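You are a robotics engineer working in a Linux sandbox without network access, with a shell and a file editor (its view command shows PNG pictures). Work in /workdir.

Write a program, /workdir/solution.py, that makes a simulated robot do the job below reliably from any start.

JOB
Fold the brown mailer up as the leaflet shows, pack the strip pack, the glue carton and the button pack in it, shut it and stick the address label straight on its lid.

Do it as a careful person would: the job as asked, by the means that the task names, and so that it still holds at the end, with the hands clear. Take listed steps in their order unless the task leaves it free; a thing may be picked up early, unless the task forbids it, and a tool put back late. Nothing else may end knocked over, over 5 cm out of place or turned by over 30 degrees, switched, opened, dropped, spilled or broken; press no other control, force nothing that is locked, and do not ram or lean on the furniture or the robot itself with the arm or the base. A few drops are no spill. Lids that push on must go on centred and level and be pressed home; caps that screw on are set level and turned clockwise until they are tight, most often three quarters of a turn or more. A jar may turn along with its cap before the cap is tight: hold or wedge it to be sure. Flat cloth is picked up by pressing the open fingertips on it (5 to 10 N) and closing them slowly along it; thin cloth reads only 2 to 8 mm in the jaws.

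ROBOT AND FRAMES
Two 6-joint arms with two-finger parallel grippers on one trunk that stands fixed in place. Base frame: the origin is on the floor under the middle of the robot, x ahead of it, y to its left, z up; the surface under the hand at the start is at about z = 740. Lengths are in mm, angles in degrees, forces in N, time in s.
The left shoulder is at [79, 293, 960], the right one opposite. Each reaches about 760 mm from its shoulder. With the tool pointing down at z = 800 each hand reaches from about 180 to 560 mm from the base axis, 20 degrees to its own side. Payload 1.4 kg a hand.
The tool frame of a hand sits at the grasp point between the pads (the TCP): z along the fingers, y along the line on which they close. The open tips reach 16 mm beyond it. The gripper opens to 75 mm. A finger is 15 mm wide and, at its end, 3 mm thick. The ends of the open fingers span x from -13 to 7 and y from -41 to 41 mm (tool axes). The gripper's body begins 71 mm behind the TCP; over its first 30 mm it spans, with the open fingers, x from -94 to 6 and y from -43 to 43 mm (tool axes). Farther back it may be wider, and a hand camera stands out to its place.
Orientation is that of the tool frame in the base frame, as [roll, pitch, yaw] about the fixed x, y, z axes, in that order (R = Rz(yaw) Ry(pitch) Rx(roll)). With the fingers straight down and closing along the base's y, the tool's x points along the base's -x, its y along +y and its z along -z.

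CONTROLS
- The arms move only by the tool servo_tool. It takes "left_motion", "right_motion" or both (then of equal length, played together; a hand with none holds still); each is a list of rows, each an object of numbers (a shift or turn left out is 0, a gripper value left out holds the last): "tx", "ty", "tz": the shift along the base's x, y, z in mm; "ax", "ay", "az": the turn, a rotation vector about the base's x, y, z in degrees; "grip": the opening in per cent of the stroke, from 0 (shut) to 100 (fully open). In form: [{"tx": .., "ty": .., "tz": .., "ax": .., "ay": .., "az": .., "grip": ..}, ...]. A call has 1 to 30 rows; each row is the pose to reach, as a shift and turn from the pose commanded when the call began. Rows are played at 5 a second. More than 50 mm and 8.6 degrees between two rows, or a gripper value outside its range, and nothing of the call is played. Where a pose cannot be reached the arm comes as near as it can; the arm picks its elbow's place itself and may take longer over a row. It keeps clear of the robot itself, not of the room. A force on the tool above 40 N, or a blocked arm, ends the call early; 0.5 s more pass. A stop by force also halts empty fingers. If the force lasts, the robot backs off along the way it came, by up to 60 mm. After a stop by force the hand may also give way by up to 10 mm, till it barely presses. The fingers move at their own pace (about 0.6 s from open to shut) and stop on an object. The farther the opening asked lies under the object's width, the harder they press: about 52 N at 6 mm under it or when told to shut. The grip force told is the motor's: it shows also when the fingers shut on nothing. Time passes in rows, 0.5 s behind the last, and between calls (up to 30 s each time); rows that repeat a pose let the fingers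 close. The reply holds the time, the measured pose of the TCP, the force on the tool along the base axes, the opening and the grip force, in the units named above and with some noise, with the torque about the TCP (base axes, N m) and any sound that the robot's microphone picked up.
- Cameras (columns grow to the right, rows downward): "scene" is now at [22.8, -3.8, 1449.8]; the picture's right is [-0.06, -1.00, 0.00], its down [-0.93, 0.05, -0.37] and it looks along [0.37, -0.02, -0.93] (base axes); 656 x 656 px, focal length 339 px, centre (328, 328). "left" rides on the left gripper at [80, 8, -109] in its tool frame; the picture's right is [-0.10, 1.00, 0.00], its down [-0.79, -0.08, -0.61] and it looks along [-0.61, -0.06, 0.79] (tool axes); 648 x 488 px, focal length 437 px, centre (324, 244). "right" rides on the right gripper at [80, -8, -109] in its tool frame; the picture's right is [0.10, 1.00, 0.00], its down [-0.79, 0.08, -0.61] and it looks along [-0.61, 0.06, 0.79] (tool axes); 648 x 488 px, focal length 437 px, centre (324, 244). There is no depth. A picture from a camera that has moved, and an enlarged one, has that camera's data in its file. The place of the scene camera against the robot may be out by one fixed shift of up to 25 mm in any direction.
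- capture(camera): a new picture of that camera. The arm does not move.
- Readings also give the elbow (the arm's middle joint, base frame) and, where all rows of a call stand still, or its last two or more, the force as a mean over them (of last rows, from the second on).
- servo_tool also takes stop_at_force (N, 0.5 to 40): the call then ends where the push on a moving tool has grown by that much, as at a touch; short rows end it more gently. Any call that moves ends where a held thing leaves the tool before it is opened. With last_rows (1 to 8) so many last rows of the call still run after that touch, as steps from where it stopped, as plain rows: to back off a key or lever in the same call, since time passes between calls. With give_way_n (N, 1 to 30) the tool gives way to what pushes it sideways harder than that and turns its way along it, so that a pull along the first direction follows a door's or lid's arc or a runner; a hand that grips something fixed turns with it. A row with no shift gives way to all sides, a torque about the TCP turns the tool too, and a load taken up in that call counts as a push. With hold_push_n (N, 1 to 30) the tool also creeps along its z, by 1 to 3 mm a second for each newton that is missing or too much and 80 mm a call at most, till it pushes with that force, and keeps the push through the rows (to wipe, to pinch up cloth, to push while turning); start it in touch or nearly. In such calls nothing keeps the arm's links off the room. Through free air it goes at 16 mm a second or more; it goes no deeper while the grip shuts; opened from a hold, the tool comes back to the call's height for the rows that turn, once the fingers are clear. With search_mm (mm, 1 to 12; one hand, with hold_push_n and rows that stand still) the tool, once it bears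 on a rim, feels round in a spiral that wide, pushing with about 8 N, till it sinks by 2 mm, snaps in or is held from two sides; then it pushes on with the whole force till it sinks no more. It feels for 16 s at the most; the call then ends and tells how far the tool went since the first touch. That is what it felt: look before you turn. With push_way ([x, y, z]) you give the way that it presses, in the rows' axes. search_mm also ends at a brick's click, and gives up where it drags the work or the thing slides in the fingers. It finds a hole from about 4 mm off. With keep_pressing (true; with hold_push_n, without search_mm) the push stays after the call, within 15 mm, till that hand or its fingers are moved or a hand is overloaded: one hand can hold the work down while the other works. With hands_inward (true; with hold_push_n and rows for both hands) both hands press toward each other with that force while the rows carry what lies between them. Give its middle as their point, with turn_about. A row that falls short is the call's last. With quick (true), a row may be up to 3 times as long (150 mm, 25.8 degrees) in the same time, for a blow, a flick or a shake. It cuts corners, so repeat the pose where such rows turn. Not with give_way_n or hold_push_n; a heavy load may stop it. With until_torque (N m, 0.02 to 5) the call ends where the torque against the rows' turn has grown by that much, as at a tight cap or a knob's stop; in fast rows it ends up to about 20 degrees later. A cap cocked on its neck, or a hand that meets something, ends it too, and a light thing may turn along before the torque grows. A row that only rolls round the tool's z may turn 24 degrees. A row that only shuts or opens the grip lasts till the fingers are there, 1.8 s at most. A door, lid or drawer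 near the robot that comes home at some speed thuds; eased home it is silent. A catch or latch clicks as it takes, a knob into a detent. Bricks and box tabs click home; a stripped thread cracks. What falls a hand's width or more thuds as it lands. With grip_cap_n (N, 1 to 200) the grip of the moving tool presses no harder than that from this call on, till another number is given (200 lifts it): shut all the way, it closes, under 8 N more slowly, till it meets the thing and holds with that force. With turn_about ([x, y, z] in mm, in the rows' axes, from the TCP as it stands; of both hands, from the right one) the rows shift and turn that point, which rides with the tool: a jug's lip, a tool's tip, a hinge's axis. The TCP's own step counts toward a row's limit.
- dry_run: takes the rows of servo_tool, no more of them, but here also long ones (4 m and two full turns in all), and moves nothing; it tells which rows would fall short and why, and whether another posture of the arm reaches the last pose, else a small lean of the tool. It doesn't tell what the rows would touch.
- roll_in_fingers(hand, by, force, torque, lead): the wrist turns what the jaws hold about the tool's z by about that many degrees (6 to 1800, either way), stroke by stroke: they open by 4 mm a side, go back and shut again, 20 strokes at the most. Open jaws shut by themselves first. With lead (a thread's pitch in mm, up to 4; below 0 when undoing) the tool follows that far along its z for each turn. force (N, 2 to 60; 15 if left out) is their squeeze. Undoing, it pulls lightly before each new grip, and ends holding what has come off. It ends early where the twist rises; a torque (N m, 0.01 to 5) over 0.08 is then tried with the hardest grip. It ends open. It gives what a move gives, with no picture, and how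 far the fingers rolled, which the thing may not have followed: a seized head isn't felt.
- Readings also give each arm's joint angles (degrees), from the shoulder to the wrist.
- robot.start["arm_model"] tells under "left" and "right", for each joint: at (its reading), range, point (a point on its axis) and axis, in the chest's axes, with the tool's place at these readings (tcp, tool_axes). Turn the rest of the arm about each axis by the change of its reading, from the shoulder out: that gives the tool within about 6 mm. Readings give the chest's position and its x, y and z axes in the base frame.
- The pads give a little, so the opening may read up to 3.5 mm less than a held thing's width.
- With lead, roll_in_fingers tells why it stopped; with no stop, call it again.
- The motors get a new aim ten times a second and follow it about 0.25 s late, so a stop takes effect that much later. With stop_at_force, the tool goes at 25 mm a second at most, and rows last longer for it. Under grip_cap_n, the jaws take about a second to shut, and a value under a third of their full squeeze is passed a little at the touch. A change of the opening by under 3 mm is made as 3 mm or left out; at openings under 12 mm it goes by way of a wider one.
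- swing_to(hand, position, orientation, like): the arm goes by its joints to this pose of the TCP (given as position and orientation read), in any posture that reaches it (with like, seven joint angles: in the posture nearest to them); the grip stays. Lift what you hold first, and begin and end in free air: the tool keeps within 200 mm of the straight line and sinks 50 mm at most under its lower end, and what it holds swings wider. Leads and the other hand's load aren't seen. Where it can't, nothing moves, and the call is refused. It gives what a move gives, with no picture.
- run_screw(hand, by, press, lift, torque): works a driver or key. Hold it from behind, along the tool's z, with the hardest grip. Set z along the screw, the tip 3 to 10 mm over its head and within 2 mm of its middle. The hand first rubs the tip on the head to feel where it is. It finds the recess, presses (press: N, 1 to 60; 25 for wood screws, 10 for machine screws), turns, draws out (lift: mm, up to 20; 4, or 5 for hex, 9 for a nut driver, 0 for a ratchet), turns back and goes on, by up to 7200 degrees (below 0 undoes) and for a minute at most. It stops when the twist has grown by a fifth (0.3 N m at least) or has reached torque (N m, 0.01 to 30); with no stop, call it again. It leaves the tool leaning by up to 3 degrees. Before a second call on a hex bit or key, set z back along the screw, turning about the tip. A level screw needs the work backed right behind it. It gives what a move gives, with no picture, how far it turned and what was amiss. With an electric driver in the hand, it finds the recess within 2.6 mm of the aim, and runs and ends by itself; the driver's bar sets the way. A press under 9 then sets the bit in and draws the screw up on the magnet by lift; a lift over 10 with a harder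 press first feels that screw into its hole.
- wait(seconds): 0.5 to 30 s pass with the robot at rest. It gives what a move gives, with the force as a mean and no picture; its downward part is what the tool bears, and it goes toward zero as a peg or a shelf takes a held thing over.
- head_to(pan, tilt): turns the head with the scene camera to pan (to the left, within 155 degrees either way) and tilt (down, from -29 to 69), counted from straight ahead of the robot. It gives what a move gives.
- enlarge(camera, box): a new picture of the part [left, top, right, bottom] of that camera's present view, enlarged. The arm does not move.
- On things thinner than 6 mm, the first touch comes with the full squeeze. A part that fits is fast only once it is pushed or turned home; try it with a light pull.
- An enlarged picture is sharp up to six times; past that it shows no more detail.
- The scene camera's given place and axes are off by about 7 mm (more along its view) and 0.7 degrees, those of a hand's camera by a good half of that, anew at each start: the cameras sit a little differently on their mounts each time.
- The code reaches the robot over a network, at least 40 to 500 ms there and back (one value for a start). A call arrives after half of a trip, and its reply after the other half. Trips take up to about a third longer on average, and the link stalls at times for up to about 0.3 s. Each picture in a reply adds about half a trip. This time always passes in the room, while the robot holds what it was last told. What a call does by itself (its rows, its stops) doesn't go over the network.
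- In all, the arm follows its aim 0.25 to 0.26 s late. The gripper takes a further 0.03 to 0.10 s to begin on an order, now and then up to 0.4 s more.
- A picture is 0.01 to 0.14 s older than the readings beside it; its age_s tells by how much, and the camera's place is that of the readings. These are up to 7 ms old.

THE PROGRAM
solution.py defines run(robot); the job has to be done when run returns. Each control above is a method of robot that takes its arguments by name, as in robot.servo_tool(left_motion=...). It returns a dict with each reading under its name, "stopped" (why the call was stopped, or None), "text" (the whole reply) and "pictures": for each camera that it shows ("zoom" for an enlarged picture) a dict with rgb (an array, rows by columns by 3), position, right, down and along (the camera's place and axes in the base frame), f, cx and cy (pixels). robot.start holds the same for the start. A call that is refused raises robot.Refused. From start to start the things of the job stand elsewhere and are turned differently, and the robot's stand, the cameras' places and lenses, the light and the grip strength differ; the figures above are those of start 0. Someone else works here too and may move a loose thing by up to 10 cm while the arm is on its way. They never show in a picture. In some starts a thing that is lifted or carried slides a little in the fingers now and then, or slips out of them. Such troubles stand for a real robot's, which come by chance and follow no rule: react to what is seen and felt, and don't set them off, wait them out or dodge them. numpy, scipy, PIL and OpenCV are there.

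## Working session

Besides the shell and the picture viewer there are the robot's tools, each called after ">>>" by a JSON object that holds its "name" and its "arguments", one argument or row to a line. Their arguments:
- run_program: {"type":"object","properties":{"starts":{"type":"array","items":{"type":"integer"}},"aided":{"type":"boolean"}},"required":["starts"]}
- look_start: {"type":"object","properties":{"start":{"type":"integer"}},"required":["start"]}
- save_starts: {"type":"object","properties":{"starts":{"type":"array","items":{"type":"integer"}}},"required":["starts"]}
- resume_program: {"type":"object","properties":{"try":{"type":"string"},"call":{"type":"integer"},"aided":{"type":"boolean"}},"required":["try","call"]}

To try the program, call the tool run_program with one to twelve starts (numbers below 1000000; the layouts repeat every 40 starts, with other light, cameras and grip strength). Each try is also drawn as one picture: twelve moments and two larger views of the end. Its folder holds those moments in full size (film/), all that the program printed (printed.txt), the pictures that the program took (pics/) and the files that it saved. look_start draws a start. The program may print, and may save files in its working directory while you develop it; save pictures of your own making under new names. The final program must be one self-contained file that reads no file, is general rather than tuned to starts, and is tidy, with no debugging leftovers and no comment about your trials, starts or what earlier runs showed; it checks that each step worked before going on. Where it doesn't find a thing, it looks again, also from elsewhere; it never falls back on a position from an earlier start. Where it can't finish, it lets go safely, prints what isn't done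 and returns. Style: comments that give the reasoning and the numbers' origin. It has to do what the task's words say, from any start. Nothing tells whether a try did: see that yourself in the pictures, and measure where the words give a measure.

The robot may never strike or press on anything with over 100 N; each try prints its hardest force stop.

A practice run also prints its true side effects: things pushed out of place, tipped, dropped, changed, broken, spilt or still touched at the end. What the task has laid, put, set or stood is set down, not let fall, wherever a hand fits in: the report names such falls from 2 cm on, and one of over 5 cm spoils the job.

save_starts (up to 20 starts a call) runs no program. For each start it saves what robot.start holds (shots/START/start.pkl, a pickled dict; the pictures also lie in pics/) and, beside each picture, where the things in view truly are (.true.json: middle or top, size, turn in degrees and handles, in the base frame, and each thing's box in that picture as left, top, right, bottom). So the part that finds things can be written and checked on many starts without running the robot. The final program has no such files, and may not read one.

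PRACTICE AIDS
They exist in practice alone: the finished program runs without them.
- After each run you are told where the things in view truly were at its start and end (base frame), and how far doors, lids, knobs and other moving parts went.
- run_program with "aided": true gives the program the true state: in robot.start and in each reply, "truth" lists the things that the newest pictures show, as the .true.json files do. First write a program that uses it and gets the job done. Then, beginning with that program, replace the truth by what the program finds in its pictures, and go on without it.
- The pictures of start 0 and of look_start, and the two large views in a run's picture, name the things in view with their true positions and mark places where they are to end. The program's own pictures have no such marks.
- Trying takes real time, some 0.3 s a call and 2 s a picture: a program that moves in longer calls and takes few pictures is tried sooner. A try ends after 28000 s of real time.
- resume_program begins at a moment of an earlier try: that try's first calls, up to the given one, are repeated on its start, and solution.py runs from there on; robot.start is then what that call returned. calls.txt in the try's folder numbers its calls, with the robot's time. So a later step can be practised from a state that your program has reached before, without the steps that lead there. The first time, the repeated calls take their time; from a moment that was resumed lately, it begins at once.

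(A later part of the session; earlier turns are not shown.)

```bash
cd /workdir && cat src/k_job.py && cat src/f_pack.py
```

```text
# ---------------------------------------------------------------- the job

TRIES = 5
Task = namedtuple('Task', 'what done creases ways')


class Job(Planner):

    def withdraw(self):
        """After a mishap: let go of the mailer, back away along the fingers and upward, and put a
        pack back where it came from."""
        for side, arm in self.arms.items():
            if self.pose(side)[2, 3] < TABLE + 250 and rows_needed(self.pose(side), self.parked(side), 60, 30) > 1:
                with suppress(Failed):
                    self.stay(side, gap=None if len(arm.load) else max(self.gap(side), 24), rows=3)
                    self.play(side, arm.solve([raised(backed(self.pose(side), 10 * k), 8 * k) for k in range(1, 7)])[0])
        if self.holds_pack():
            with suppress(Failed):
                self.set_down(*self.taken)

    def review(self, creases):
        """Take the hands away and look at the mailer; failing that, from under arms that stand farther off."""
        try:
            self.park(*SIDES)
            self.look(*creases)
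        except Failed as trouble:
            print('Looking at the mailer:', trouble); dev_trouble(self)
            self.withdraw()
            self.park(*SIDES)
            self.step_aside(*SIDES)
            self.look(*creases)
            self.park(*SIDES)

    def attempt(self, what, options, creases=()):
        """Do a step in the best of these ways, and look at what has come of it. Returns that way."""
        way = options[0]
        try:
            way = self.bring(options); print('==',self.reading['t'],what,way.args[0],self.why)
            way(self)
        except Failed as trouble:
            print(f'{what}: {trouble}'); dev_trouble(self)
            self.withdraw()
        self.review(creases)
        return way

    def work(self, *tasks):
        """Do the first of these tasks that the scene camera does not show done, until all are."""
        tried = []
        while task := next((task for task in tasks if not task.done()), None):
            self.expect(sum(way in task.ways for way in tried) < TRIES, f'{task.what} did not work')
            # The same way would fail in the same manner.
            options = [way for way in task.ways if way not in tried[-1:]] or task.ways
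            tried.append(self.attempt(task.what, options, task.creases))

    def bend(self, name, least, step, *choices):
        return Task(f'Folding {name}', lambda: self.angles.get(name, 0) > least, [name], ways(step, *choices))

    def start(self):
        """The blank is the measure for the calibration, so it must not have been moved meanwhile."""
        for _ in range(3):
            try:
                fit = self.calibrate(self.survey()); print('   calibrated',self.reading['t'],np.percentile(np.abs(fit),[50,90,100]))
                measured = self.box
                self.look()
                self.expect(rows_needed(measured, self.box, 7, 2) == 1, 'the mailer was moved')
                break
            except Failed as trouble:
                print('Calibrating:', trouble)
        else:
            raise Failed('the arms could not be calibrated')
        self.picture()
        self.map_obstacles()
        for name in PACKS:
            self.search_pack(name)

    def fold(self):
        fork = [(205, 10, -28)]
        self.work(self.bend('back', 6.5, Folder.crease_back, SIDES, (12, 19), (-5, 10)),
                  self.bend('front', 9, Folder.crease_front, SIDES, fork, (0, 25)),
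                  self.bend('back', 33, Folder.raise_lid, SIDES, fork, [(5, 12), (20, 12)]))
        self.work(self.bend('back', 79, Folder.overfold_back, SIDES, [(186, 10, -24), (186, 10, -32)], [(24, 17)]))
        self.work(self.bend('front', 62, Folder.fold_front, SIDES, [(18, 75), (10, 75)], [72]))
        for s, wall in product(SIDES, ('back', 'front')):
            self.work(self.bend((wall + ' ear', s), 65, Folder.fold_ear, [s], [wall]))
        for s in SIDES:
            self.work(Task('Rolling a side wall', lambda: s in self.locked, [('outer', s), ('top', s), ('inner', s)],
                           ways(Folder.fold_side, [s], [(55, 42)], (8, 20))))
        self.attempt('Pressing the first side wall down', ways(Folder.press_wall, self.locked[:1]))

    def pack(self):
        # These tilts and rolls keep the hand clear of the walls and the lid.
        for name, tilt, rolls in zip(PACKS, (-21, -9, 10), ((5, 24), (0, 30), (14, 24))):
            roll = np.clip(self.grasp(name)[3], *rolls)
            self.work(Task(f'Packing the {name}', partial(self.packed, name), [],
                           ways(Packer.put_in, [name], [tilt], [roll, 17])))

    def close(self):
        for s in SIDES:
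            self.work(self.bend(('wing', s), 90, Folder.fold_wing, [s], FRONT_GRIPS, [22]))
        self.work(self.bend('tuck', 30, Folder.fold_tuck, SIDES, FRONT_GRIPS, (40, 55)))
        # The box is easier to move while it is open, so it is shut where it can be labelled too.
        shutting = (SIDES, (10, 28), [-10], (15, 25))
        with suppress(Failed):
            self.bring(ways(Packer.shut_and_label, [LEFT], *shutting[1:]))
        self.work(Task('Shutting the lid', lambda: self.angles['lid'] > 84 and self.angles['tuck'] > 75, ['lid', 'tuck'],
                       ways(Folder.shut, *shutting)))
        self.angles.update(lid=90, tuck=88)

    def labelled(self):
        """Whether the label is seen on the lid; notes where."""
        lid = carry(self.box, at_height(rectangle(220, 300), LID_TOP))
        seen = self.spot_label(self.picture(around=lid), TABLE + LID_TOP, self.box, 90)
        if seen is not None:
            self.stuck = inv(self.box) @ seen; print('label',self.stuck[:2,3],yaw_of(self.stuck))
        return seen is not None

    def stick_label(self):
        self.work(Task('Laying the label on', self.labelled, [], ways(Packer.lay_label)))
        self.work(Task('Pressing the label on', lambda: self.pressed, [], ways(Packer.press_label, SIDES, (20, 35))))
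        self.expect(self.labelled(), 'the label has not stayed on the lid')

    def give_up(self):
        """Set a pack down, and leave the hands clear of everything."""
        for step in (self.withdraw, partial(self.park, LEFT), partial(self.park, RIGHT)):
            with suppress(Failed, self.robot.Refused):
                step()


def run(robot):
    job = Job(robot)
    stages = {'finding the things': job.start, 'folding the mailer up': job.fold, 'packing it': job.pack,
              'shutting it': job.close, 'sticking the label on': job.stick_label}
    for done, stage in enumerate(stages.values()):
        try:
            stage()
        except (Failed, robot.Refused) as trouble:
            job.give_up()
            print(f'Stopped: {trouble}. Not done: {", ".join(list(stages)[done:])}.')
            return
    print('The mailer is folded, packed, shut and labelled.')


# ---------------------------------------------------------------- packing and labelling

PACK_HEIGHT = 16
# Length and width; the place in the box (u, v) and the way the hand's camera faces there.
PACKS = {'strip pack': (125, 36, (31, 0), 90), 'glue carton': (92, 30, (-11, 27), 90),
         'button pack': (56, 42, (-22, -52), 180)}
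LABEL_PLACE = flat(1, -20, 0, LID_TOP)      # as the leaflet has it, beside the print on the lid


def pack_colour(name, rgb):
    """Where a picture, scaled so that the card is 1, 1, 1, has the colour of this pack's top.
    Its sides are half as bright."""
    red, green, blue = np.moveaxis(rgb + 0.05, 2, 0)
    mask = {'strip pack': (blue > 1) & (blue > 1.22 * red) & (blue < 1.75 * red),
            'glue carton': (blue > 1.75 * red) & (blue > 0.85),
            'button pack': (green > 1.3 * blue) & (red > 0.75)}[name]
    return mask.astype('f')


def unprinted(picture, image, place):
    """The image without dark print, up to 9 mm wide at this place."""
    size = int(9 * picture.focal / norm((picture.pose - place)[:3, 3])) | 1
    return cv2.morphologyEx(image, cv2.MORPH_CLOSE, np.ones((size, size)))


def fit_outline(picture, image, outline, start, rising=False):
    """Move a level outline on to the edges of a bright patch. A near camera can tell by the
    patch's size whether it must rise, too."""
    def moved(change):
        return start @ flat(*change[:3], rising * change[3])

    def misses(change):
        off = picture.project(carry(moved(change), points)) - pixels
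        return np.r_[np.sum(off * across, 1)[steep > 0.3], change / 5]

    points, normals = (at_height(part, 0) for part in along_edges(outline, 3))
    pose, scale = start, picture.focal / norm((picture.pose - start)[:3, 3])
    for reach in (6, 3):
        pixels, across, steep = picture.steps(image, carry(pose, points), normals @ pose[:3, :3].T, int(reach * scale) + 2)
        pose = moved(least_squares(misses, np.zeros(4), loss='cauchy').x)
    return pose


def over(yaw, tilt, roll):
    """The hand with its fingertips at the origin and its camera toward yaw, tilted about the
    jaws' length and rolled about the line on which they close."""
    return frame(axes=turn((0, 0, yaw)) @ turn((tilt, 0, 0)) @ turn((0, roll, 0))) @ tool((0, 0, 0), (0, 0, -1), (1, 0, 0))


def hovering(grasp):
    """From here the hand's camera sees all of what it is to take."""
    return grasp @ frame((22, 0, -95))


class Packer(Folder):

    stuck = LABEL_PLACE     # where on the mailer the label is
    pressed = False         # and whether it has been pressed on
    taken = None            # where the pack in the hand came from, and how the hand stood there

    def in_box(self, pose):
        return np.all(np.abs(carry(inv(self.box), pose[:3, 3])[:2]) < (FLOOR_U, FLOOR_V))

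    def spot_pack(self, name, picture, near, reach):
        """Look for a pack in this picture, and note where it lies."""
        for panel, pose in panel_frames(self.box, self.angles).items():
            corners = carry(pose, at_height(PANELS[panel][3], 0))
            if not picture.camera and corners[:, 2].max() > TABLE + 40:
                corners[:, 2] = np.maximum(corners[:, 2], TABLE + PACK_HEIGHT)
                cv2.fillConvexPoly(picture.clear, picture.project(corners).astype('i4'), 0)
        outline = rectangle(*PACKS[name][:2])
        colour = unprinted(picture, pack_colour(name, picture.rgb / self.cards[picture.camera]), near)
        colour = cv2.GaussianBlur(2 * colour - 1, (0, 0), 1)
        elsewhere = (self.obstacles['leaflet'][0] < 10) | (self.obstacles['feeder'][0] < 30)
        # The second pass knows better how high it lies.
        for reach in (reach, 30):
            z = near[2, 3] + PACK_HEIGHT
            score = np.where(elsewhere, -1, picture.from_above(colour, z) * picture.from_above(picture.clear, z))
            near = match(score, [outline], range(0, 180, 3), near, reach, 8)[0]
            inside = score[footprint(near, outline)]
            # A quarter of the pack must show, and most of what shows must have its colour.
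            if np.mean(inside > 0) < max(0.25, 2 * np.mean(inside < 0)):
                return False
            near[2, 3] = BOARD_TOP if on_map(self.obstacles['board'][0], near[:2, 3]) == 0 else TABLE + CARD * self.in_box(near)
        near[:2] = fit_outline(picture, colour, outline, raised(near, PACK_HEIGHT), rising=bool(picture.camera))[:2]
        self.packs[name] = near
        return True

    def search_pack(self, name):
        for move in (self.step_aside, self.park):
            move(*SIDES)
            if self.spot_pack(name, self.picture(), flat(480, 250, 0, BOARD_TOP), 460):
                return
        raise Failed(f'the {name} is nowhere to be seen')

    def packed(self, name):
        """Whether the pack lies on the box's floor, clear of where wings and tuck flap come down."""
        room = carry(self.box, [(u, v, z) for u, v in rectangle(190, 270) for z in (0, 80)])
        if not self.spot_pack(name, self.picture(around=room), raised(self.box, CARD), 110):
            return False
        u, v, _ = carry(inv(self.box) @ self.packs[name], at_height(rectangle(*PACKS[name][:2]), 0)).T
        print('   packed',name,np.array([u.min(),u.max(),v.min(),v.max()])); told(self,name)
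        return u.min() > 5 - FLOOR_U and u.max() < FLOOR_U + 5 and np.abs(v).max() < 84

    def from_packs(self, name, points):
        """The distance of these points from the other packs."""
        return np.min([slab_distance(pose, rectangle(*PACKS[other][:2]), PACK_HEIGHT, points)
                       for other, pose in self.packs.items() if other != name], 0)

    def grasp(self, name):
        """The best way for the left hand to take a pack: the pack's frame turned to the hand's
        camera, the pack's length and width in that frame, and the hand's tilt and roll."""
        arm, size, lying = self.arms[LEFT], PACKS[name][:2], self.packs[name]
        # Jaws that close a little aslant turn the pack to suit them; that lengthens the reach.
        yaws = [yaw + aslant for yaw in range(0, 360, 90 if size[0] < 60 else 180) for aslant in (-14, 0, 14)]
        options = np.array(list(product(yaws, range(-18, 19, 6), range(-15, 46, 5))))
        poses = np.array([lying @ over(*option) for option in options])
        gap = size[0 if size[0] < 60 else 1] + 19
        spare = np.full(len(options), 25.0)
        for there in (raised(poses, 8), raised(poses, 100) if self.in_box(lying) else hovering(poses)):
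            postures, miss = arm.solve(there)
            room = self.room(LEFT, postures, gap)
            centres, radii = arm.balls(postures, gap)
            packs = (self.from_packs(name, centres) - radii).min(1)
            # With the elbow under 40 degrees the joints' friction reads like a blow.
            spare = np.min([spare, arm.slack(postures, miss), 2 * (postures[:, 2] - 42), room['refusal'] - 15,
                            room['leaflet'], room['feeder'], 3 * room['mailer'], packs + 15], 0)
        yaw, tilt, roll = options.T
        # An upright hand grips deepest; the jaws have little to spare across a pack's length.
        crosswise = np.abs(sin(yaw)) > 0.5
        best = np.argmax(spare - tilt ** 2 / 20 - np.abs(roll - 18) / 5 - 6 * crosswise - 10 * (yaw % 90 > 0))
        self.expect(spare[best] > -25, f'the {name} is out of reach')
        return lying @ flat(0, 0, yaw[best], 0), size[::-1 if crosswise[best] else 1], tilt[best], roll[best]

    def find_again(self, name):
        """Make sure with the hand's camera that a pack and its neighbours have not been moved."""
        for _ in range(4):
            lying, (_, width), tilt, roll = self.grasp(name)
            self.travel(LEFT, hovering(lying @ over(0, tilt, roll)), min(width + 30, 75))
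            self.stay(LEFT, rows=2)
            picture = self.picture(LEFT)
            seen = [other for other, pose in self.packs.items()
                    if not self.in_box(pose) and self.spot_pack(other, picture, pose, 120)]
            if name not in seen:
                self.search_pack(name)
            elif norm((self.packs[name] - lying)[:3, 3]) < 30:
                return
        raise Failed(f'the {name} does not lie where it was seen')

    def finger_room(self, name, lying, edge, most):
        """How far from this edge of a pack a finger comes down: midway to a neighbour. A tilted
        hand's lower finger is kept nearer, so that it meets the pack first."""
        beside = carry(lying, [[(x, edge + np.sign(edge) * out, 8) for x in (-14, -4, 6)] for out in range(45)])
        free = np.argmax([*(self.from_packs(name, beside).min(1) < 1), True])
        return np.clip(free / 2 - 1.5, 2, most)

    def pick(self, name):
        """Take a pack by its sides and lift it; the arm's load then has its corners."""
        inside = self.in_box(self.packs[name])
        if not inside:
            self.find_again(name)
        lying, size, tilt, roll = self.grasp(name); print('   grasp',name,lying[:3,3],yaw_of(inv(self.packs[name])@lying),tilt,roll); told(self,name)
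        left, right = (self.finger_room(name, lying, side * size[1] / 2, (8 if inside else 16) + side * tilt / 4)
                       for side in (1, -1))
        grip = lying @ frame((0, (left - right) / 2, 0)) @ over(0, tilt, roll)
        self.travel(LEFT, raised(grip, 100 if inside else 50), min(size[1] + left + right, 75)); tell(self,'room %.0f %.0f'%(left,right))
        self.line(LEFT, raised(grip, 40), 12)
        self.line(LEFT, raised(grip, 30), 6); tell(self,'over pack',LEFT)
        grip = self.settle(LEFT) @ grip
        # The lower fingertip rests on the ground, and a light push sinks the hand as the jaws close.
        self.line(LEFT, raised(grip, abs(sin(tilt)) * size[1] / 2 - 3), 5); tell(self,'at pack',LEFT)
        self.stay(LEFT, force=(0, 0, -2.5), rows=1)
        self.squeeze(LEFT, 40, 7); tell(self,'gripped %.1f'%self.gap(LEFT),LEFT)
        self.expect(abs(self.gap(LEFT) - size[1]) < 7, f'the {name} is not between the fingers')
        corners = [(x, y, z) for x, y in rectangle(*size) for z in (0, PACK_HEIGHT)]
        self.arms[LEFT].load = carry(inv(over(0, 0, roll)), corners)
        self.taken = (lying, over(0, tilt, roll))
        self.line(LEFT, raised(grip, 40), 8); tell(self,'lifted %.1f %.0fN'%(self.gap(LEFT),self.reading['left_grasp_force']),LEFT)
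        self.line(LEFT, raised(grip, 100) if lying[2, 3] < BOARD_TOP else backed(raised(grip, 40), 50))

    def holds_pack(self):
        if self.gap(LEFT) < 10:
            self.arms[LEFT].load = NOTHING
        return len(self.arms[LEFT].load) > 0

    def set_down(self, place, hand):
        """Lower the pack on to this place until a fingertip touches, and let go. If one of its ends
        touches first, it swivels between the pads."""
        width = self.gap(LEFT)
        pose = raised(place @ hand, abs(hand[2, 1]) * width / 2)
        hanging = -carry(hand, self.arms[LEFT].load)[:, 2].min(initial=0)
        self.travel(LEFT, raised(pose, 90 + hanging), 0); tell(self,'above %.1f'%self.gap(LEFT),LEFT)
        self.expect(self.holds_pack(), 'the pack has slipped out of the fingers')
        self.line(LEFT, raised(pose, 35 + hanging), 12)
        self.line(LEFT, raised(pose, 22 + hanging), 6); tell(self,'low %.1f'%self.gap(LEFT),LEFT)
        pose = self.settle(LEFT) @ pose
        self.line(LEFT, raised(pose, -3), 6)
        self.stay(LEFT, force=(0, 0, -3)); tell(self,'down %.1f'%self.gap(LEFT),LEFT)
        self.expect(self.actual(LEFT)[2, 3] < pose[2, 3] + 25, 'the pack has caught on something')
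        self.arms[LEFT].load = NOTHING
        self.stay(LEFT, gap=width + 9, rows=3)
        self.line(LEFT, raised(pose, 95), 12); tell(self,'off',LEFT)

    def put_in(self, name, tilt, roll):
        """The hand leans away from the nearest wall."""
        *_, (u, v), yaw = PACKS[name]
        if not self.holds_pack():
            self.pick(name)
        self.set_down(self.box @ frame((u, v, CARD)), over(yaw, tilt, roll))

    def spot_label(self, picture, z, near, reach):
        """The label's pose at this height as the picture shows it, or None."""
        blue = unprinted(picture, picture.rgb[..., 2], self.label) / self.cards[picture.camera][2]
        white = np.clip(3 * blue - 3.3, -1, 1)
        score = picture.from_above(white, z) * picture.from_above(picture.clear, z)
        pose, fit = match(score, [LABEL], range(-90, 90, 4), near, reach, 8)
        return fit_outline(picture, white, LABEL, raised(pose, z - TABLE)) if fit > 0.5 else None

    def take_label(self):
        """Pinch the end that hangs over the feeder's edge, and peel the label off upward."""
        def grip(shut=0):
            # The stiff end swings up about the feeder's edge as the jaws close; the hand goes with it.
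            return self.label @ tool((-37 + 7 * shut, 0, 11 * shut), lean(0, 45), OUTWARD)

        for _ in range(4):
            self.travel(RIGHT, raised(backed(grip(), 50), 45), 34)
            self.stay(RIGHT, rows=2)
            seen = self.spot_label(self.picture(RIGHT), FEEDER_TOP, self.label, 120)
            if seen is None:
                self.step_aside(RIGHT)
                self.find_label(self.picture())
                continue
            moved = rows_needed(seen, self.label, 25, 15) > 1
            self.note_label(seen)
            if not moved:
                break
        else:
            raise Failed('the label was not found on its feeder')
        self.line(RIGHT, backed(grip(), 35), 10)
        self.settle(RIGHT); tell(self,'before',RIGHT)
        self.line(RIGHT, frame((self.pose(RIGHT) - self.actual(RIGHT))[:3, 3]) @ grip(), 6); tell(self,'at label',RIGHT)
        shares = np.linspace(0, 1, 7)[1:]
        self.follow(RIGHT, [grip(share) for share in shares], 34 * (1 - shares)); tell(self,'closing %.2f'%self.gap(RIGHT),RIGHT)
        self.squeeze(RIGHT, 200); tell(self,'gripped %.2f'%self.gap(RIGHT),RIGHT)
        # It hangs on along the fingers.
        self.arms[RIGHT].load = at_height(rectangle(62, 20), TIP + 75)
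        self.line(RIGHT, raised(grip(1), 20), 4)
        self.line(RIGHT, raised(grip(1), 100), 12); tell(self,'lifted',RIGHT)

    def lay_label(self):
        """The hanging end touches the lid first and sticks. The held end is lowered about it,
        and the opened fingers are drawn out from under it. The glue clings to them and would drag
        the box along, so the other hand holds it."""
        def at(a):
            radius = 81 + a / 11
            return self.box @ LABEL_PLACE @ tool((43 - radius * cos(a), 0, radius * sin(a)), lean(0, 48), OUTWARD)

        if not len(self.arms[RIGHT].load):
            self.take_label()
            self.look()
        self.hold(LEFT, 0, 76, lean(34, 16), force=10, height=LID_TOP)
        self.travel(RIGHT, raised(at(55), 45), 0)
        self.line(RIGHT, raised(at(55), 25), 8)
        self.settle(RIGHT); tell(self,'above',RIGHT)
        self.line(RIGHT, at(55), 5); tell(self,'touch',RIGHT)
        self.follow(RIGHT, [at(a) for a in span(55, 7, 4)]); tell(self,'low',RIGHT)
        self.stay(RIGHT, gap=12, rows=3)
        self.arms[RIGHT].load = NOTHING
        self.line(RIGHT, frame(self.box[:3, :3] @ (-45, 0, 4)) @ at(7), 4); tell(self,'out',RIGHT)
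        self.line(RIGHT, raised(self.pose(RIGHT), 40))
        self.let_go(LEFT, 50); tell(self,'free',RIGHT)

    def shut_and_label(self, *how):
        self.shut(*how)
        self.park(*SIDES)
        self.lay_label()

    def press_label(self, s, forward):
        """Both fingertips press it on, row by row from the end that stuck first."""
        def at(u, height=0):
            return self.box @ self.stuck @ tool((u, 0, height), lean(0, forward), TO_ROBOT)

        self.travel(s, at(42, 40), 36)
        for u in span(42, -42, 17):
            self.line(s, at(u, 12), 10)
            self.line(s, at(u, -1), 5)
            self.stay(s, force=[(0, 0, -push) for push in (2, 4, 7, 7)], rows=4); tell(self,'pressed',s)
            self.line(s, at(u, 12), 10)
        self.line(s, at(-42, 60))
        self.pressed = True
```

```bash
cd /workdir && cat src/a_geom.py src/b_arm.py
```

```text
import re
from collections import namedtuple
from contextlib import suppress
from copy import copy
from functools import lru_cache, partial
from itertools import product
import time

import cv2
import numpy as np
from scipy.ndimage import (binary_dilation, binary_fill_holes, distance_transform_edt, label as label_patches,
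                           maximum_filter1d)
from scipy.optimize import least_squares
from scipy.spatial.transform import Rotation

inv, norm = np.linalg.inv, np.linalg.norm
SIDES = LEFT, RIGHT = 1, -1     # a hand is named by the sign of y on its side
TABLE = 740.0


class Failed(Exception):
    """A step did not work; the text says which."""


# ---------------------------------------------------------------- geometry (mm, degrees)

def turn(vector):
    return cv2.Rodrigues(np.radians(np.asarray(vector, float)))[0]


def turn_vector(matrix):
    return Rotation.from_matrix(matrix).as_rotvec(degrees=True)


def frame(origin=(0, 0, 0), axes=np.eye(3)):
    pose = np.eye(4)
    pose[:3, :3], pose[:3, 3] = axes, origin
    return pose


def flat(x, y, yaw, z=TABLE):
    return frame((x, y, z), turn((0, 0, yaw)))


def yaw_of(pose):
    return np.degrees(np.arctan2(pose[1, 0], pose[0, 0]))


def carry(pose, points):
    return np.asarray(points, float) @ pose[:3, :3].T + pose[:3, 3]


def unit(vector):
    return np.asarray(vector, float) / norm(vector)


def cos(angle):
    return np.cos(np.radians(angle))


def sin(angle):
    return np.sin(np.radians(angle))


def span(start, end, step):
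    return np.linspace(start, end, int(np.ceil(abs(end - start) / step)) + 1)


def chunks(count, size):
    return np.array_split(np.arange(count), np.ceil(count / size))


def blend(a, b, share):
    """The pose that lies this share of the way from a to b."""
    twist = turn_vector(b[:3, :3] @ a[:3, :3].T)
    return frame(a[:3, 3] + share * (b[:3, 3] - a[:3, 3]), turn(share * twist) @ a[:3, :3])


def rows_needed(a, b, step, twist):
    far = norm(b[:3, 3] - a[:3, 3]) / step
    return int(np.ceil(max(far, norm(turn_vector(b[:3, :3] @ a[:3, :3].T)) / twist, 0.1)))


CELL = 4.0      # mm between the points of a view from above
GRID = np.stack(np.meshgrid(np.arange(100, 1000, CELL), np.arange(-760, 760, CELL), indexing='ij'), 2)


def at_height(points, z):
    return np.concatenate([points, np.full((*np.shape(points)[:-1], 1), z)], -1)


def nudged(pose, change):
    return pose @ frame(change[:3], turn(change[3:]))


def on_map(values, points):
    cells = np.clip(np.round((points[..., :2] - GRID[0, 0]) / CELL), 0, np.array(values.shape) - 1)
    return values[tuple(np.moveaxis(cells.astype(int), -1, 0))]


# ---------------------------------------------------------------- the mailer
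# Its frame: origin on the table under the middle of the floor panel, u (x) toward the lid,
# v (y) to the left. The outlines are those of the flat blank, measured in the pictures.

CARD = 2.8
FLOOR_U, FLOOR_V = 66.5, 108.3
LID_END = 269.1     # u of the tuck flap's crease
LID_TOP = 74        # height of the shut box


def both_halves(half):
    half = np.array(half, float)
    return np.vstack([half, (half * [1, -1])[::-1]])


def rectangle(length, width):
    return both_halves([(-length / 2, width / 2), (length / 2, width / 2)])


def blank():
    """name: (parent, a point of the crease, its axis, outline). Paired panels are (name, side)."""
    panels = {
        'floor': (None, None, None, both_halves([(-66.5, 108.3), (66.5, 108.3)])),
        'front': ('floor', (-66.5, 0), (0, 1), both_halves([(-139, 105), (-66.5, 105)])),
        'back': ('floor', (66.5, 0), (0, -1), both_halves([(66.5, 105), (139.6, 105)])),
        'lid': ('back', (139.6, 0), (0, -1), both_halves([(139.6, 97.6), (269.1, 97.6)])),
        'tuck': ('lid', (269.1, 0), (0, -1),
                 both_halves([(269.1, 93), (315, 93), (326, 90), (333, 82), (335.5, 71)]))}
    ear = np.array([(69.5, 105), (137.5, 105), (134.5, 142), (121.5, 166), (73, 166), (69.5, 163)])
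    wing = [(142, 97.6), (263, 97.6), (240, 161.5), (195, 161.5), (172, 145), (157, 131),
            (148, 119), (143.5, 108)]
    for s in (LEFT, RIGHT):
        for name, parent, crease, outline in (
                ('front ear', 'front', 105, ear * [-1, 1]), ('back ear', 'back', 105, ear),
                ('wing', 'lid', 97.6, wing),
                ('outer', 'floor', 108.3, [(-68, 108.3), (68, 108.3), (68, 181.3), (-68, 181.3)]),
                ('top', ('outer', s), 181.3, [(-64, 181.3), (64, 181.3), (64, 188.2), (-64, 188.2)]),
                ('inner', ('top', s), 188.2, [(-64, 188.2), (64, 188.2), (61.3, 258), (-61.3, 258)])):
            panels[name, s] = (parent, (0, s * crease), (s, 0), np.array(outline, float) * [1, s])
    return panels


PANELS = blank()


@lru_cache(200)
def crease(name, angle):
    """The motion that folds a panel of the flat blank by this angle."""
    _, point, axis, _ = PANELS[name]
    pivot, fold = np.array([*point, CARD / 2]), turn(np.array([*axis, 0]) * angle)
    return frame(pivot - fold @ pivot, fold)


def panel_frames(pose, angles):
    # With its back crease bent a little the blank may rest on its lid, the floor tilted up.
    frames = {'floor': pose @ crease('back', -angles.get('tilt', 0))}
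    for name, (parent, *_) in PANELS.items():
        if parent:
            frames[name] = frames[parent] @ crease(name, angles.get(name, 0))
    return frames


def outward(outline):
    """Unit normals of a convex outline's edges, pointing out."""
    along = np.roll(outline, -1, 0) - outline
    normals = along[:, ::-1] * [1, -1] / norm(along, axis=1)[:, None]
    return normals * np.sign(np.sum(normals * (outline - outline.mean(0)), 1))[:, None]


def slab_distance(pose, outline, thickness, points):
    """From points to a convex outline that is thickened along its frame's z (never too large)."""
    local, normals = carry(inv(pose), points), outward(outline)
    beside = (local[..., :2] @ normals.T - np.sum(normals * outline, 1)).max(-1)
    above = np.abs(local[..., 2] - thickness / 2) - thickness / 2
    return np.hypot(np.maximum(beside, 0), np.maximum(above, 0))


# ---------------------------------------------------------------- one arm

JOINTS = [0, 1, 3, 4, 5, 6]     # the third of the seven readings is no joint
TIP = 16.0                      # the fingertips lie this far beyond the TCP
# Friction makes each joint trail its command by this much (measured in free moves).
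LAG = np.array([0.35, 1.3, 0.95, 1.15, 1.1, 0.85])
# N m per radian with which the joints pull toward their command.
STIFFNESS = np.array([80, 80, 80, 10, 10, 10.0])
NOTHING = np.zeros((0, 3))
CAMERA = 21     # radius of the ball round a hand's camera


def hand_balls(gap):
    """Balls (x, y, z, radius) in the tool frame that cover the gripper and its camera."""
    balls = [(x, y, -63, 14) for x in (-82, -57, -31, -6) for y in (-32, -11, 11, 32)]
    balls += [(-44, 0, -95, 32), (-44, 0, -125, 32), (-80, 0, -90, 20), (-44, 0, -166, 40),
              (80, 0, -115, CAMERA), (45, 0, -115, 9), (15, 0, -115, 9)]
    # A finger is a wedge: straight on the camera's side, sloping at 45 degrees on the other.
    for z, back, thick, count in ((14, -4, 2.5, 2), (6, -12, 4, 2), (-4, -22, 7, 3),
                                  (-14, -33, 12, 3), (-26, -48, 17, 3), (-41, -85, 24, 4)):
        balls += [(x, side * (gap + thick) / 2, z, thick / 2) for side in (1, -1)
                  for x in np.linspace(back + thick / 2, 7 - thick / 2, count)]
    return np.array(balls, float)


class Arm:
    """Kinematics of one arm, for many postures at once, as it is read and as it truly stands."""

    load = NOTHING      # corners of what the hand carries, in the tool frame
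    adrift = True       # whether its command is known only roughly
    push = 0            # how hard it is told to push
    effort = 1.0        # and the share of that push which the robot allows

    def __init__(self, side, start):
        self.side, self.name = side, 'left' if side == LEFT else 'right'
        model, chest = start['arm_model'][self.name], np.array(start['chest position'])
        self.zero = np.array(model['at'])[JOINTS]
        self.limits = np.array(model['range'])[JOINTS].T
        self.points = np.array(model['point'])[JOINTS] + chest
        self.axes = np.array([unit(model['axis'][j]) for j in JOINTS])
        self.home = frame(model['tcp'] + chest, turn(turn_vector(np.array(model['tool_axes']).T)))
        # Rows: joint offsets, sag per N m of weight, shift and turn of the foot and of the camera.
        self.error = np.zeros((4, 6))
        self.gap = start[self.name + '_finger_gap']
        self.relax(start)
        self.command = self.nominal(self.aim)[0][0]

    def joints(self, reading):
        return np.array(reading[self.name + '_joint angles'])[JOINTS]

    def relax(self, reading):
        """Aim at where the arm stands."""
        self.aim, self.drag, self.push = self.joints(reading), np.zeros(6), 0
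        self.ordered = (self.aim, 0)

    def nominal(self, q):
        """Tool poses, joint points and joint axes by the robot's own model."""
        q = np.atleast_2d(q)
        spin, shift = np.tile(np.eye(3), (len(q), 1, 1)), np.zeros((len(q), 3))
        points, axes = [], []
        for point, axis, angle in zip(self.points, self.axes, (q - self.zero).T):
            points.append(spin @ point + shift)
            axes.append(spin @ axis)
            skew = np.cross(np.eye(3), axis)
            spin = spin @ (np.eye(3) + sin(angle)[:, None, None] * skew
                           + (1 - cos(angle))[:, None, None] * (skew @ skew))
            shift = points[-1] - spin @ point
        poses = np.tile(np.eye(4), (len(q), 1, 1))
        poses[:, :3, :3], poses[:, :3, 3] = spin, shift
        return poses @ self.home, np.stack(points, 1), np.stack(axes, 1)

    def true(self, q, error=None):
        """The same with the calibrated errors."""
        offset, sag, foot = (self.error if error is None else error)[:3]
        poses, points, axes = self.nominal(q)
        # Rough masses (kg) of the links beyond each joint: only the load's shape matters.
        centres = [points[:, 1:3].mean(1), points[:, 2:4].mean(1), points[:, 4], points[:, 5],
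                   (poses @ [-35, 0, -100, 1])[:, :3]]
        weight = np.zeros((len(poses), 6))
        for last, (mass, centre) in enumerate(zip((1.2, 0.9, 0.45, 0.4, 0.75), centres), 2):
            lever = np.cross(axes[:, :last], centre[:, None] - points[:, :last])
            weight[:, :last] -= 9.81e-3 * mass * lever[..., 2]
        poses, points, axes = self.nominal(q + offset + sag * weight)
        base = frame(self.points[0] + foot[:3], turn(foot[3:])) @ frame(-self.points[0])
        return base @ poses, carry(base, points), axes @ base[:3, :3].T

    def camera(self, q, given, error=None):
        """The true pose of the hand's camera, from the one that comes with its picture."""
        error = self.error if error is None else error
        return nudged(np.squeeze(self.true(q, error)[0] @ inv(self.nominal(q)[0])) @ given, error[3])

    def roughly(self, goals):
        """Joint angles for these poses in closed form: the wrist lies in the arm's upright plane,
        in which the second to fourth joints turn. The lengths are those of the arm's model."""
        goals = mirrored(self.side, frame(-np.r_[self.points[0, :2], self.points[1, 2]]) @ goals)
        x, y, z = (goals[:, :3] @ (-44, 0, -166.3, 1)).T
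        out = np.c_[x, y, 0 * z] / np.hypot(x, y)[:, None]
        ahead, aside, up = np.einsum('kpi,pij->kpj', [out, np.cross((0, 0, 1), out), 0 * out + (0, 0, 1)], goals[:, :3, :3])
        pitch = np.pi + np.arctan2(-ahead[:, 2], -up[:, 2])
        rolled = np.cos(pitch)[:, None] * ahead - np.sin(pitch)[:, None] * up
        # Height and distance from the shoulder as a complex number.
        wrist = z + 1j * (np.hypot(x, y) - 20) - 74 * np.exp(1j * pitch)
        elbow = np.arccos(np.clip((np.abs(wrist) ** 2 - 264 ** 2 - 252.2 ** 2) / (2 * 264 * 252.2), -0.99, 0.99))
        shoulder = np.angle(wrist / (264 + 252.2 * np.exp(1j * elbow)))
        elbow += np.arctan2(60, 245)
        return np.degrees(np.c_[-np.arctan2(y, x), shoulder, elbow, pitch - shoulder - elbow,
                                np.arccos(-aside[:, 2]), np.arctan2(rolled[:, 1], rolled[:, 0])])

    def solve(self, goals):
        """Joint readings at which the tool truly has these poses, and by how much it misses."""
        goals = np.array(goals)
        q = np.clip(self.roughly(goals) - self.error[0], *self.limits)
        short, busy = np.full(len(q), np.inf), np.arange(len(q))
        for _ in range(10):
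            poses, points, axes = self.true(q[busy])
            twist = turn_vector(goals[busy, :3, :3] @ poses[:, :3, :3].transpose(0, 2, 1))
            # A degree of twist counts like 3 mm.
            miss = np.hstack([goals[busy, :3, 3] - poses[:, :3, 3], 3 * twist])
            slope = np.concatenate([np.radians(np.cross(axes, poses[:, None, :3, 3] - points)),
                                    3 * axes], 2)
            step = np.linalg.solve(slope @ slope.transpose(0, 2, 1) + 0.02 * np.eye(6),
                                   slope @ miss[..., None])[..., 0]
            step /= np.maximum(1, np.abs(step).max(1, keepdims=True) / 30)
            moved = np.clip(q[busy] + step, self.limits[0] + 3, self.limits[1] - 3) - q[busy]
            q[busy], short[busy] = q[busy] + moved, norm(miss, axis=1)
            busy = busy[np.abs(moved).max(1) > 0.05]
            if not len(busy):
                break
        return q, short

    def slack(self, q, miss):
        """How far these postures are from the joints' limits, a degree counting like 3 mm.
        A nearly straight elbow is hard to steer."""
        angles = np.minimum(q - self.limits[0] - (4, 4, 22, 4, 4, 4), self.limits[1] - 4 - q).min(1)
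        return np.where(miss > 1, -10 - miss, 3 * angles)

    def balls(self, q, gap, as_read=False):
        """Centres (postures, balls, 3) and radii of balls round hand, wrist and both long links."""
        poses, points, axes = self.nominal(q) if as_read else self.true(q)
        hand = np.vstack([hand_balls(gap), np.insert(self.load, 3, 4, 1)])
        motor = points[:, 4] - 27 * axes[:, 4]
        links = [points[:, j] + share * (points[:, j - 1] - points[:, j])
                 for j in (3, 2) for share in (0, 0.2, 0.4, 0.6, 0.8)]
        centres = hand[:, :3] @ poses[:, :3, :3].transpose(0, 2, 1) + poses[:, None, :3, 3]
        centres = np.concatenate([centres, np.stack([points[:, 4], motor, *links], 1)], 1)
        return centres, np.r_[hand[:, 3], 38, 40, [45] * len(links)]

    def levers(self, q):
        """Metres that the fingertips move for a radian of each joint, and the joints' axes."""
        poses, points, axes = self.nominal(q)
        return np.cross(axes, (poses @ [0, 0, TIP, 1])[:, None, :3] - points) / 1000, axes

    def give(self, way):
        """Millimetres by which a newton along this direction holds the fingertips back."""
        return 1000 * np.sum((self.levers(self.aim)[0] @ way) ** 2 / STIFFNESS)

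    def wind(self, q, force):
        """How far the joints' commands must lie beyond q for the fingertips to push with force."""
        levers, axes = self.levers(q)
        wind = np.degrees(np.sum(levers * np.reshape(force, (-1, 1, 3)), 2) / STIFFNESS)
        # More than 21 degrees between tool and command would come near the robot's force stop.
        return wind / np.maximum(1, norm(wind[:, None] @ axes, axis=2) / 21)

    def order(self, q, force):
        """Aim at the posture q, the fingertips pushing with force: the joints' commands for that
        in free air, and what the push adds to them."""
        # A joint that has moved 0.1 degrees one way is sliding that way against its friction.
        self.drag = np.clip(self.drag + (q - self.aim) / 0.1, -1, 1)
        self.aim, self.push = q, norm(force)
        self.effort = self.effort if self.push else 1.0
        self.ordered = (q + LAG * self.drag, self.wind(q, force)[0])
        return self.ordered

    def pose_for(self, free, wind):
        return self.nominal(np.clip(free + self.effort * wind, self.limits[0] + 0.3, self.limits[1] - 0.3))[0][0]

    def overdone(self, trouble):
        """Whether this only means that the push it was told to give is more than the robot allows."""
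        if f'({self.name} hand): the arm was blocked' in trouble:
            return self.push > 6 and self.effort > 0.6
        return self.push > 12 and self.effort > 0.6 and bool(re.search(self.name + r' hand(\): the force| out of reach)', trouble))

    def row(self, pose, gap):
        """The row of servo_tool that commands this pose."""
        change = np.r_[pose[:3, 3] - self.command[:3, 3],
                       turn_vector(pose[:3, :3] @ self.command[:3, :3].T)]
        row = dict(zip(('tx', 'ty', 'tz', 'ax', 'ay', 'az'), change.tolist()))
        if gap is not None:
            row['grip'] = float(np.clip(gap / 0.75, 0, 100))
        return row
```

```bash
cd /workdir && cat src/c_rig.py
```

```text
# ---------------------------------------------------------------- moving both arms

TO_ROBOT, OUTWARD = (-1, 0, 0), (0, 1, 0)


def lean(sideways, forward=0):
    """Direction of a left hand's fingers that lean inward and away from the robot."""
    return np.array([sin(forward) * cos(sideways), -sin(sideways), -cos(forward) * cos(sideways)])


def tool(point, fingers, camera, offset=(2, 0, TIP)):
    """Tool pose with its point `offset` at `point`, given where fingers and camera side face."""
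    z = unit(fingers)
    y = unit(np.cross(z, camera))
    axes = np.c_[np.cross(y, z), y, z]
    return frame(point - axes @ offset, axes)


def mirrored(side, pose):
    """Poses are written for the left hand; this gives the same for either."""
    flip = np.diag([1, side, 1, 1])
    return flip @ pose @ flip


def raised(pose, height):
    return frame((0, 0, height)) @ pose


def backed(pose, distance):
    return pose @ frame((0, 0, -distance))


def between(ours, theirs):
    """The clearance between two arms' balls; the small ones at the fingertips are left out."""
    (a, ra), (b, rb) = ((centres[:, radii > 8], radii[radii > 8]) for centres, radii in (ours, theirs))
    squares = np.sum(a * a, 2)[..., None] + np.sum(b * b, 2)[:, None] - 2 * a @ b.transpose(0, 2, 1)
    return ((np.sqrt(np.abs(squares)) - rb).min(2) - ra).min(1)


def from_plate(centres, radii):
    """The plate that carries the arms reaches to x = 160, at z = 840 to 862; the hands must also
    keep 60 mm from the shoulders that stand on it."""
    x, y, z = np.moveaxis(centres, 2, 0)
    plate = np.hypot(np.maximum(x - 160, 0), np.maximum(np.abs(z - 851) - 11, 0)) - radii
    shoulder = norm([x - 60, np.abs(y) - 300, z - 960], axis=0) - 60 - radii
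    return np.minimum(plate[:, :-5].min(1), shoulder[:, :-12].min(1))


def from_refusal(centres, radii):
    """The robot itself refuses commands that come near its plate, the camera most of all."""
    return from_plate(centres, radii + 18 * (radii == CAMERA)) - 18


def from_mailer(centres, radii, angles):
    return np.min([(slab_distance(pose, PANELS[name][3], CARD, centres) - radii).min(1)
                   for name, pose in panel_frames(np.eye(4), angles).items()], 0)


class Rig:
    """The two arms, what is known to stand round them, and the ways to move them."""

    rolled = None   # the side wall that was rolled last
    locked = ()     # and those whose tabs have been heard to click home
    table_edge = 0
    holder = None   # (side, force) of a hand that presses the mailer on the table

    def __init__(self, robot):
        self.robot, self.reading = robot, robot.start
        self.arms = {side: Arm(side, robot.start) for side in (LEFT, RIGHT)}
        self.box = None         # the mailer's pose
        self.angles = {}        # and the angles of its creases
        self.obstacles = {}     # name: (map of the distance from it, height of its top)
        self.scene_error = np.eye(4)
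        self.cards = {}         # camera: the card's colour in its pictures
        self.packs = {}         # name: pose

    def pose(self, side):
        """Where the tool is meant to stand."""
        return self.arms[side].true(self.arms[side].aim)[0][0]

    def actual(self, side):
        arm = self.arms[side]
        return arm.true(arm.joints(self.reading))[0][0]

    def gap(self, side):
        return self.reading[self.arms[side].name + '_finger_gap']

    def expect(self, condition, trouble):
        if not condition:
            raise Failed(trouble)

    def play(self, sides, postures, gap=None, force=(0, 0, 0)):
        """Take one arm, or a pair, through these postures; gap and force may change by row."""
        if np.isscalar(sides):
            sides, postures = [sides], [postures]
        count = len(postures[0])
        forces = np.broadcast_to(force, (len(sides), count, 3))
        goals = [{side: (self.arms[side].order(q[k], push[k]), width)
                  for side, q, push in zip(sides, postures, forces)}
                 for k, width in enumerate(np.broadcast_to(gap, count))]
        if self.holder and self.holder[0] in sides:
            self.holder = None
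        if self.holder:
            # The table's friction alone does not hold the card: the holder pushes back as well.
            side, down = self.holder
            for goal, push in zip(goals, forces[0]):
                goal[side] = (self.arms[side].order(self.arms[side].aim, (*-0.55 * push[:2], -down)), None)
        while goals:
            goals = self.send(goals)

    def send(self, goals, **options):
        """One call of servo_tool toward these goals, {side: (order, gap)}; returns those left."""
        rows, reached, last = [], [], {side: self.arms[side].command for side in goals[0]}
        for k, goal in enumerate(goals[:30]):
            poses = {side: self.arms[side].pose_for(*order) for side, (order, _) in goal.items()}
            # servo_tool allows 30 rows of 50 mm and 8.6 degrees.
            parts = max(rows_needed(last[side], poses[side], 49, 8.4) for side in goal)
            rows += [{side: (blend(last[side], poses[side], (n + 1) / parts), gap)
                      for side, (_, gap) in goal.items()} for n in range(parts)]
            reached += [k] * (parts - 1) + [k + 1]
            last = poses
        del rows[30:]
        self.reading = self.robot.servo_tool(**{
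            self.arms[side].name + '_motion': [self.arms[side].row(*row[side]) for row in rows]
            for side in last}, **options)
        if 'click' in self.reading['text'] and self.rolled not in (None, *self.locked):
            self.locked = (*self.locked, self.rolled)
        # A stop ends the call and relaxes both hands; a row that falls short only ends it.
        stop = self.reading['stopped'] or ''
        trouble = stop or ''.join(re.findall(r'.*short by.*', self.reading['text']))
        row = min(int(re.search(r'row (\d+)', trouble)[1]), len(rows)) if 'row ' in trouble else len(rows)
        for side, (pose, gap) in rows[row - 1].items():
            self.arms[side].command = pose
            self.arms[side].gap = self.arms[side].gap if gap is None else gap
        shortfall = re.search(r'short by ([\d.]+) mm and ([\d.]+)', trouble)
        if not trouble or not stop and max(map(float, shortfall.groups())) < 7:
            for side in last:
                self.arms[side].adrift |= bool(trouble)
            return goals[reached[row - 1]:]
        # Card that slides between the jaws counts as a lost load. After that, or after a push that
        # was too much, both hands are sent on to where they were meant to be.
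        harmless = 'left the tool' in stop or any(arm.overdone(trouble) for arm in self.arms.values())
        for side, arm in self.arms.items():
            arm.effort *= 0.85 if arm.overdone(trouble) else 1
            arm.adrift |= bool(stop) or side in last
            if stop:
                arm.command = arm.nominal(arm.joints(self.reading))[0][0]
            if not harmless:
                arm.relax(self.reading)
        if not harmless:
            self.holder = None
            raise Failed('an arm was stopped on its way')
        holding = {side: (arm.ordered, None) for side, arm in self.arms.items()}
        return [{**holding, **goal} for goal in goals[min(reached[row - 1], len(goals) - 1):]]

    def follow(self, side, poses, gap=None, force=(0, 0, 0)):
        postures, miss = self.arms[side].solve(poses)
        if miss.max() > 12:
            raise Failed(f'the {self.arms[side].name} arm cannot reach its work')
        self.play(side, postures, gap, force)

    def line(self, side, goal, step=15, gap=None, force=(0, 0, 0)):
        """Straight to the goal, step mm a row."""
        start = self.pose(side)
        count = rows_needed(start, goal, step, 6)
        self.follow(side, [blend(start, goal, (k + 1) / count) for k in range(count)], gap, force)

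    def stay(self, side, gap=None, force=(0, 0, 0), rows=2):
        self.play(side, [self.arms[side].aim] * rows, gap, force)

    def pause(self, seconds):
        self.reading = self.robot.wait(seconds=seconds)

    def settle(self, side):
        """The joints' friction varies: go on by what the tool still misses. Returns that shift."""
        miss = (self.pose(side) - self.actual(side)) @ (0, 0, TIP, 1)
        if norm(miss) < 3.5:
            return np.eye(4)
        self.line(side, frame(miss[:3]) @ self.pose(side), 6)
        return frame(miss[:3])

    def bear_down(self, side, force):
        self.stay(side, force=(0, 0, -force))
        self.holder = side, force

    def squeeze(self, side, force, rows=4):
        """Shut the jaws with no more than this force, which also caps all later grips."""
        goals = [{side: (self.arms[side].ordered, 0)}] * rows
        while goals:
            goals = self.send(goals, grip_cap_n=force)

    def keep_clear(self, name, cells, top):
        self.obstacles[name] = (CELL * distance_transform_edt(~cells), top)

    def room(self, side, postures, gap):
        """The clearance of an arm in these postures from each thing round it."""
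        balls, other = self.arms[side].balls(postures, gap), self.arms[-side]
        gaps = {'arm': between(balls, other.balls(other.aim, other.gap)), **self.surroundings(*balls),
                'table': (balls[0][..., 2] - balls[1]).min(1) - TABLE,
                'refusal': from_refusal(*self.arms[side].balls(postures, gap, as_read=True)) + 15}
        if self.box is not None:
            gaps['mailer'] = from_mailer(carry(inv(self.box), balls[0]), balls[1], self.angles)
        return gaps

    def surroundings(self, centres, radii):
        gaps = {'plate': from_plate(centres, radii)}
        for name, (distances, top) in self.obstacles.items():
            gaps[name] = (np.hypot(on_map(distances, centres), np.maximum(centres[..., 2] - top, 0))
                          - radii).min(1)
        return gaps

    def parked(self, side):
        """Beside the mailer and high enough to pass over feeder, packs and side walls."""
        return mirrored(side, tool((330, 390, TABLE + 190), (sin(20), 0, -cos(20)), (-1, 0, 0)))

    def travel(self, side, goal, gap, leaving=False):
        """Through free air to the goal, by the route that keeps best clear of everything. A hand
        that is leaving its work may brush past the mailer if there is no other way."""
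        arm, best = self.arms[side], (-np.inf, None)
        start, width = self.pose(side), max(gap, arm.gap)
        ways = [(0, 0, 0), (0, 0, 50), (0, 0, 110), (-50, 0, 80), (0, side * 70, 60),
                (-60, side * 110, 110)]
        poses = [frame(way) @ end for end in (start, goal) for way in ways]
        stops, miss = arm.solve(poses + [self.parked(side)])
        if miss[len(ways)] > 2:
            raise Failed(f'the {arm.name} arm cannot reach its work')
        stops[0] = arm.aim
        routes = [[0, k, *via, k + len(ways), len(ways)] for via in ([], [-1]) for k in range(len(ways))]
        for route in routes:
            path = [arm.aim]
            for q in stops[route[1:]]:
                path += list(np.linspace(path[-1], q, int(np.ceil(np.abs(q - path[-1]).max() / 5)) + 1)[1:])
            clear = np.min(list(self.room(side, path, width).values()), 0)
            # The arm cuts corners, so 30 mm are asked for, but less near the route's ends.
            tips = arm.true(path)[0][:, :3, 3]
            wanted = np.minimum(30, np.minimum(clear[0] + norm(tips - tips[0], axis=1) / 4,
                                               clear[-1] + norm(tips - tips[-1], axis=1) / 4))
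            score = (clear - wanted).min() - len(path) / 10
            if score > best[0]:
                best = (score, path, clear)
            if (clear - wanted).min() > -1:
                break
        if best[2].min() < min(0, best[2][0], best[2][-1]) - (20 if leaving else 1):
            raise Failed(f'the {arm.name} arm has no free way')
        self.play(side, best[1], gap)

    def park(self, *sides):
        for side in sides:
            self.travel(side, self.parked(side), self.arms[side].gap, leaving=True)
            self.anchor(side)

    def anchor(self, side):
        """Rows count from the last command, which the start and any stop leave uncertain by some
        millimetres. swing_to, in free air, sets it anew."""
        arm = self.arms[side]
        if arm.adrift:
            angles = Rotation.from_matrix(arm.command[:3, :3]).as_euler('xyz', degrees=True)
            with suppress(self.robot.Refused):
                self.reading = self.robot.swing_to(hand=arm.name, position=arm.command[:3, 3].tolist(),
                                                   orientation=angles.tolist(), like=np.insert(arm.aim, 2, 0).tolist())
                arm.adrift = False
```

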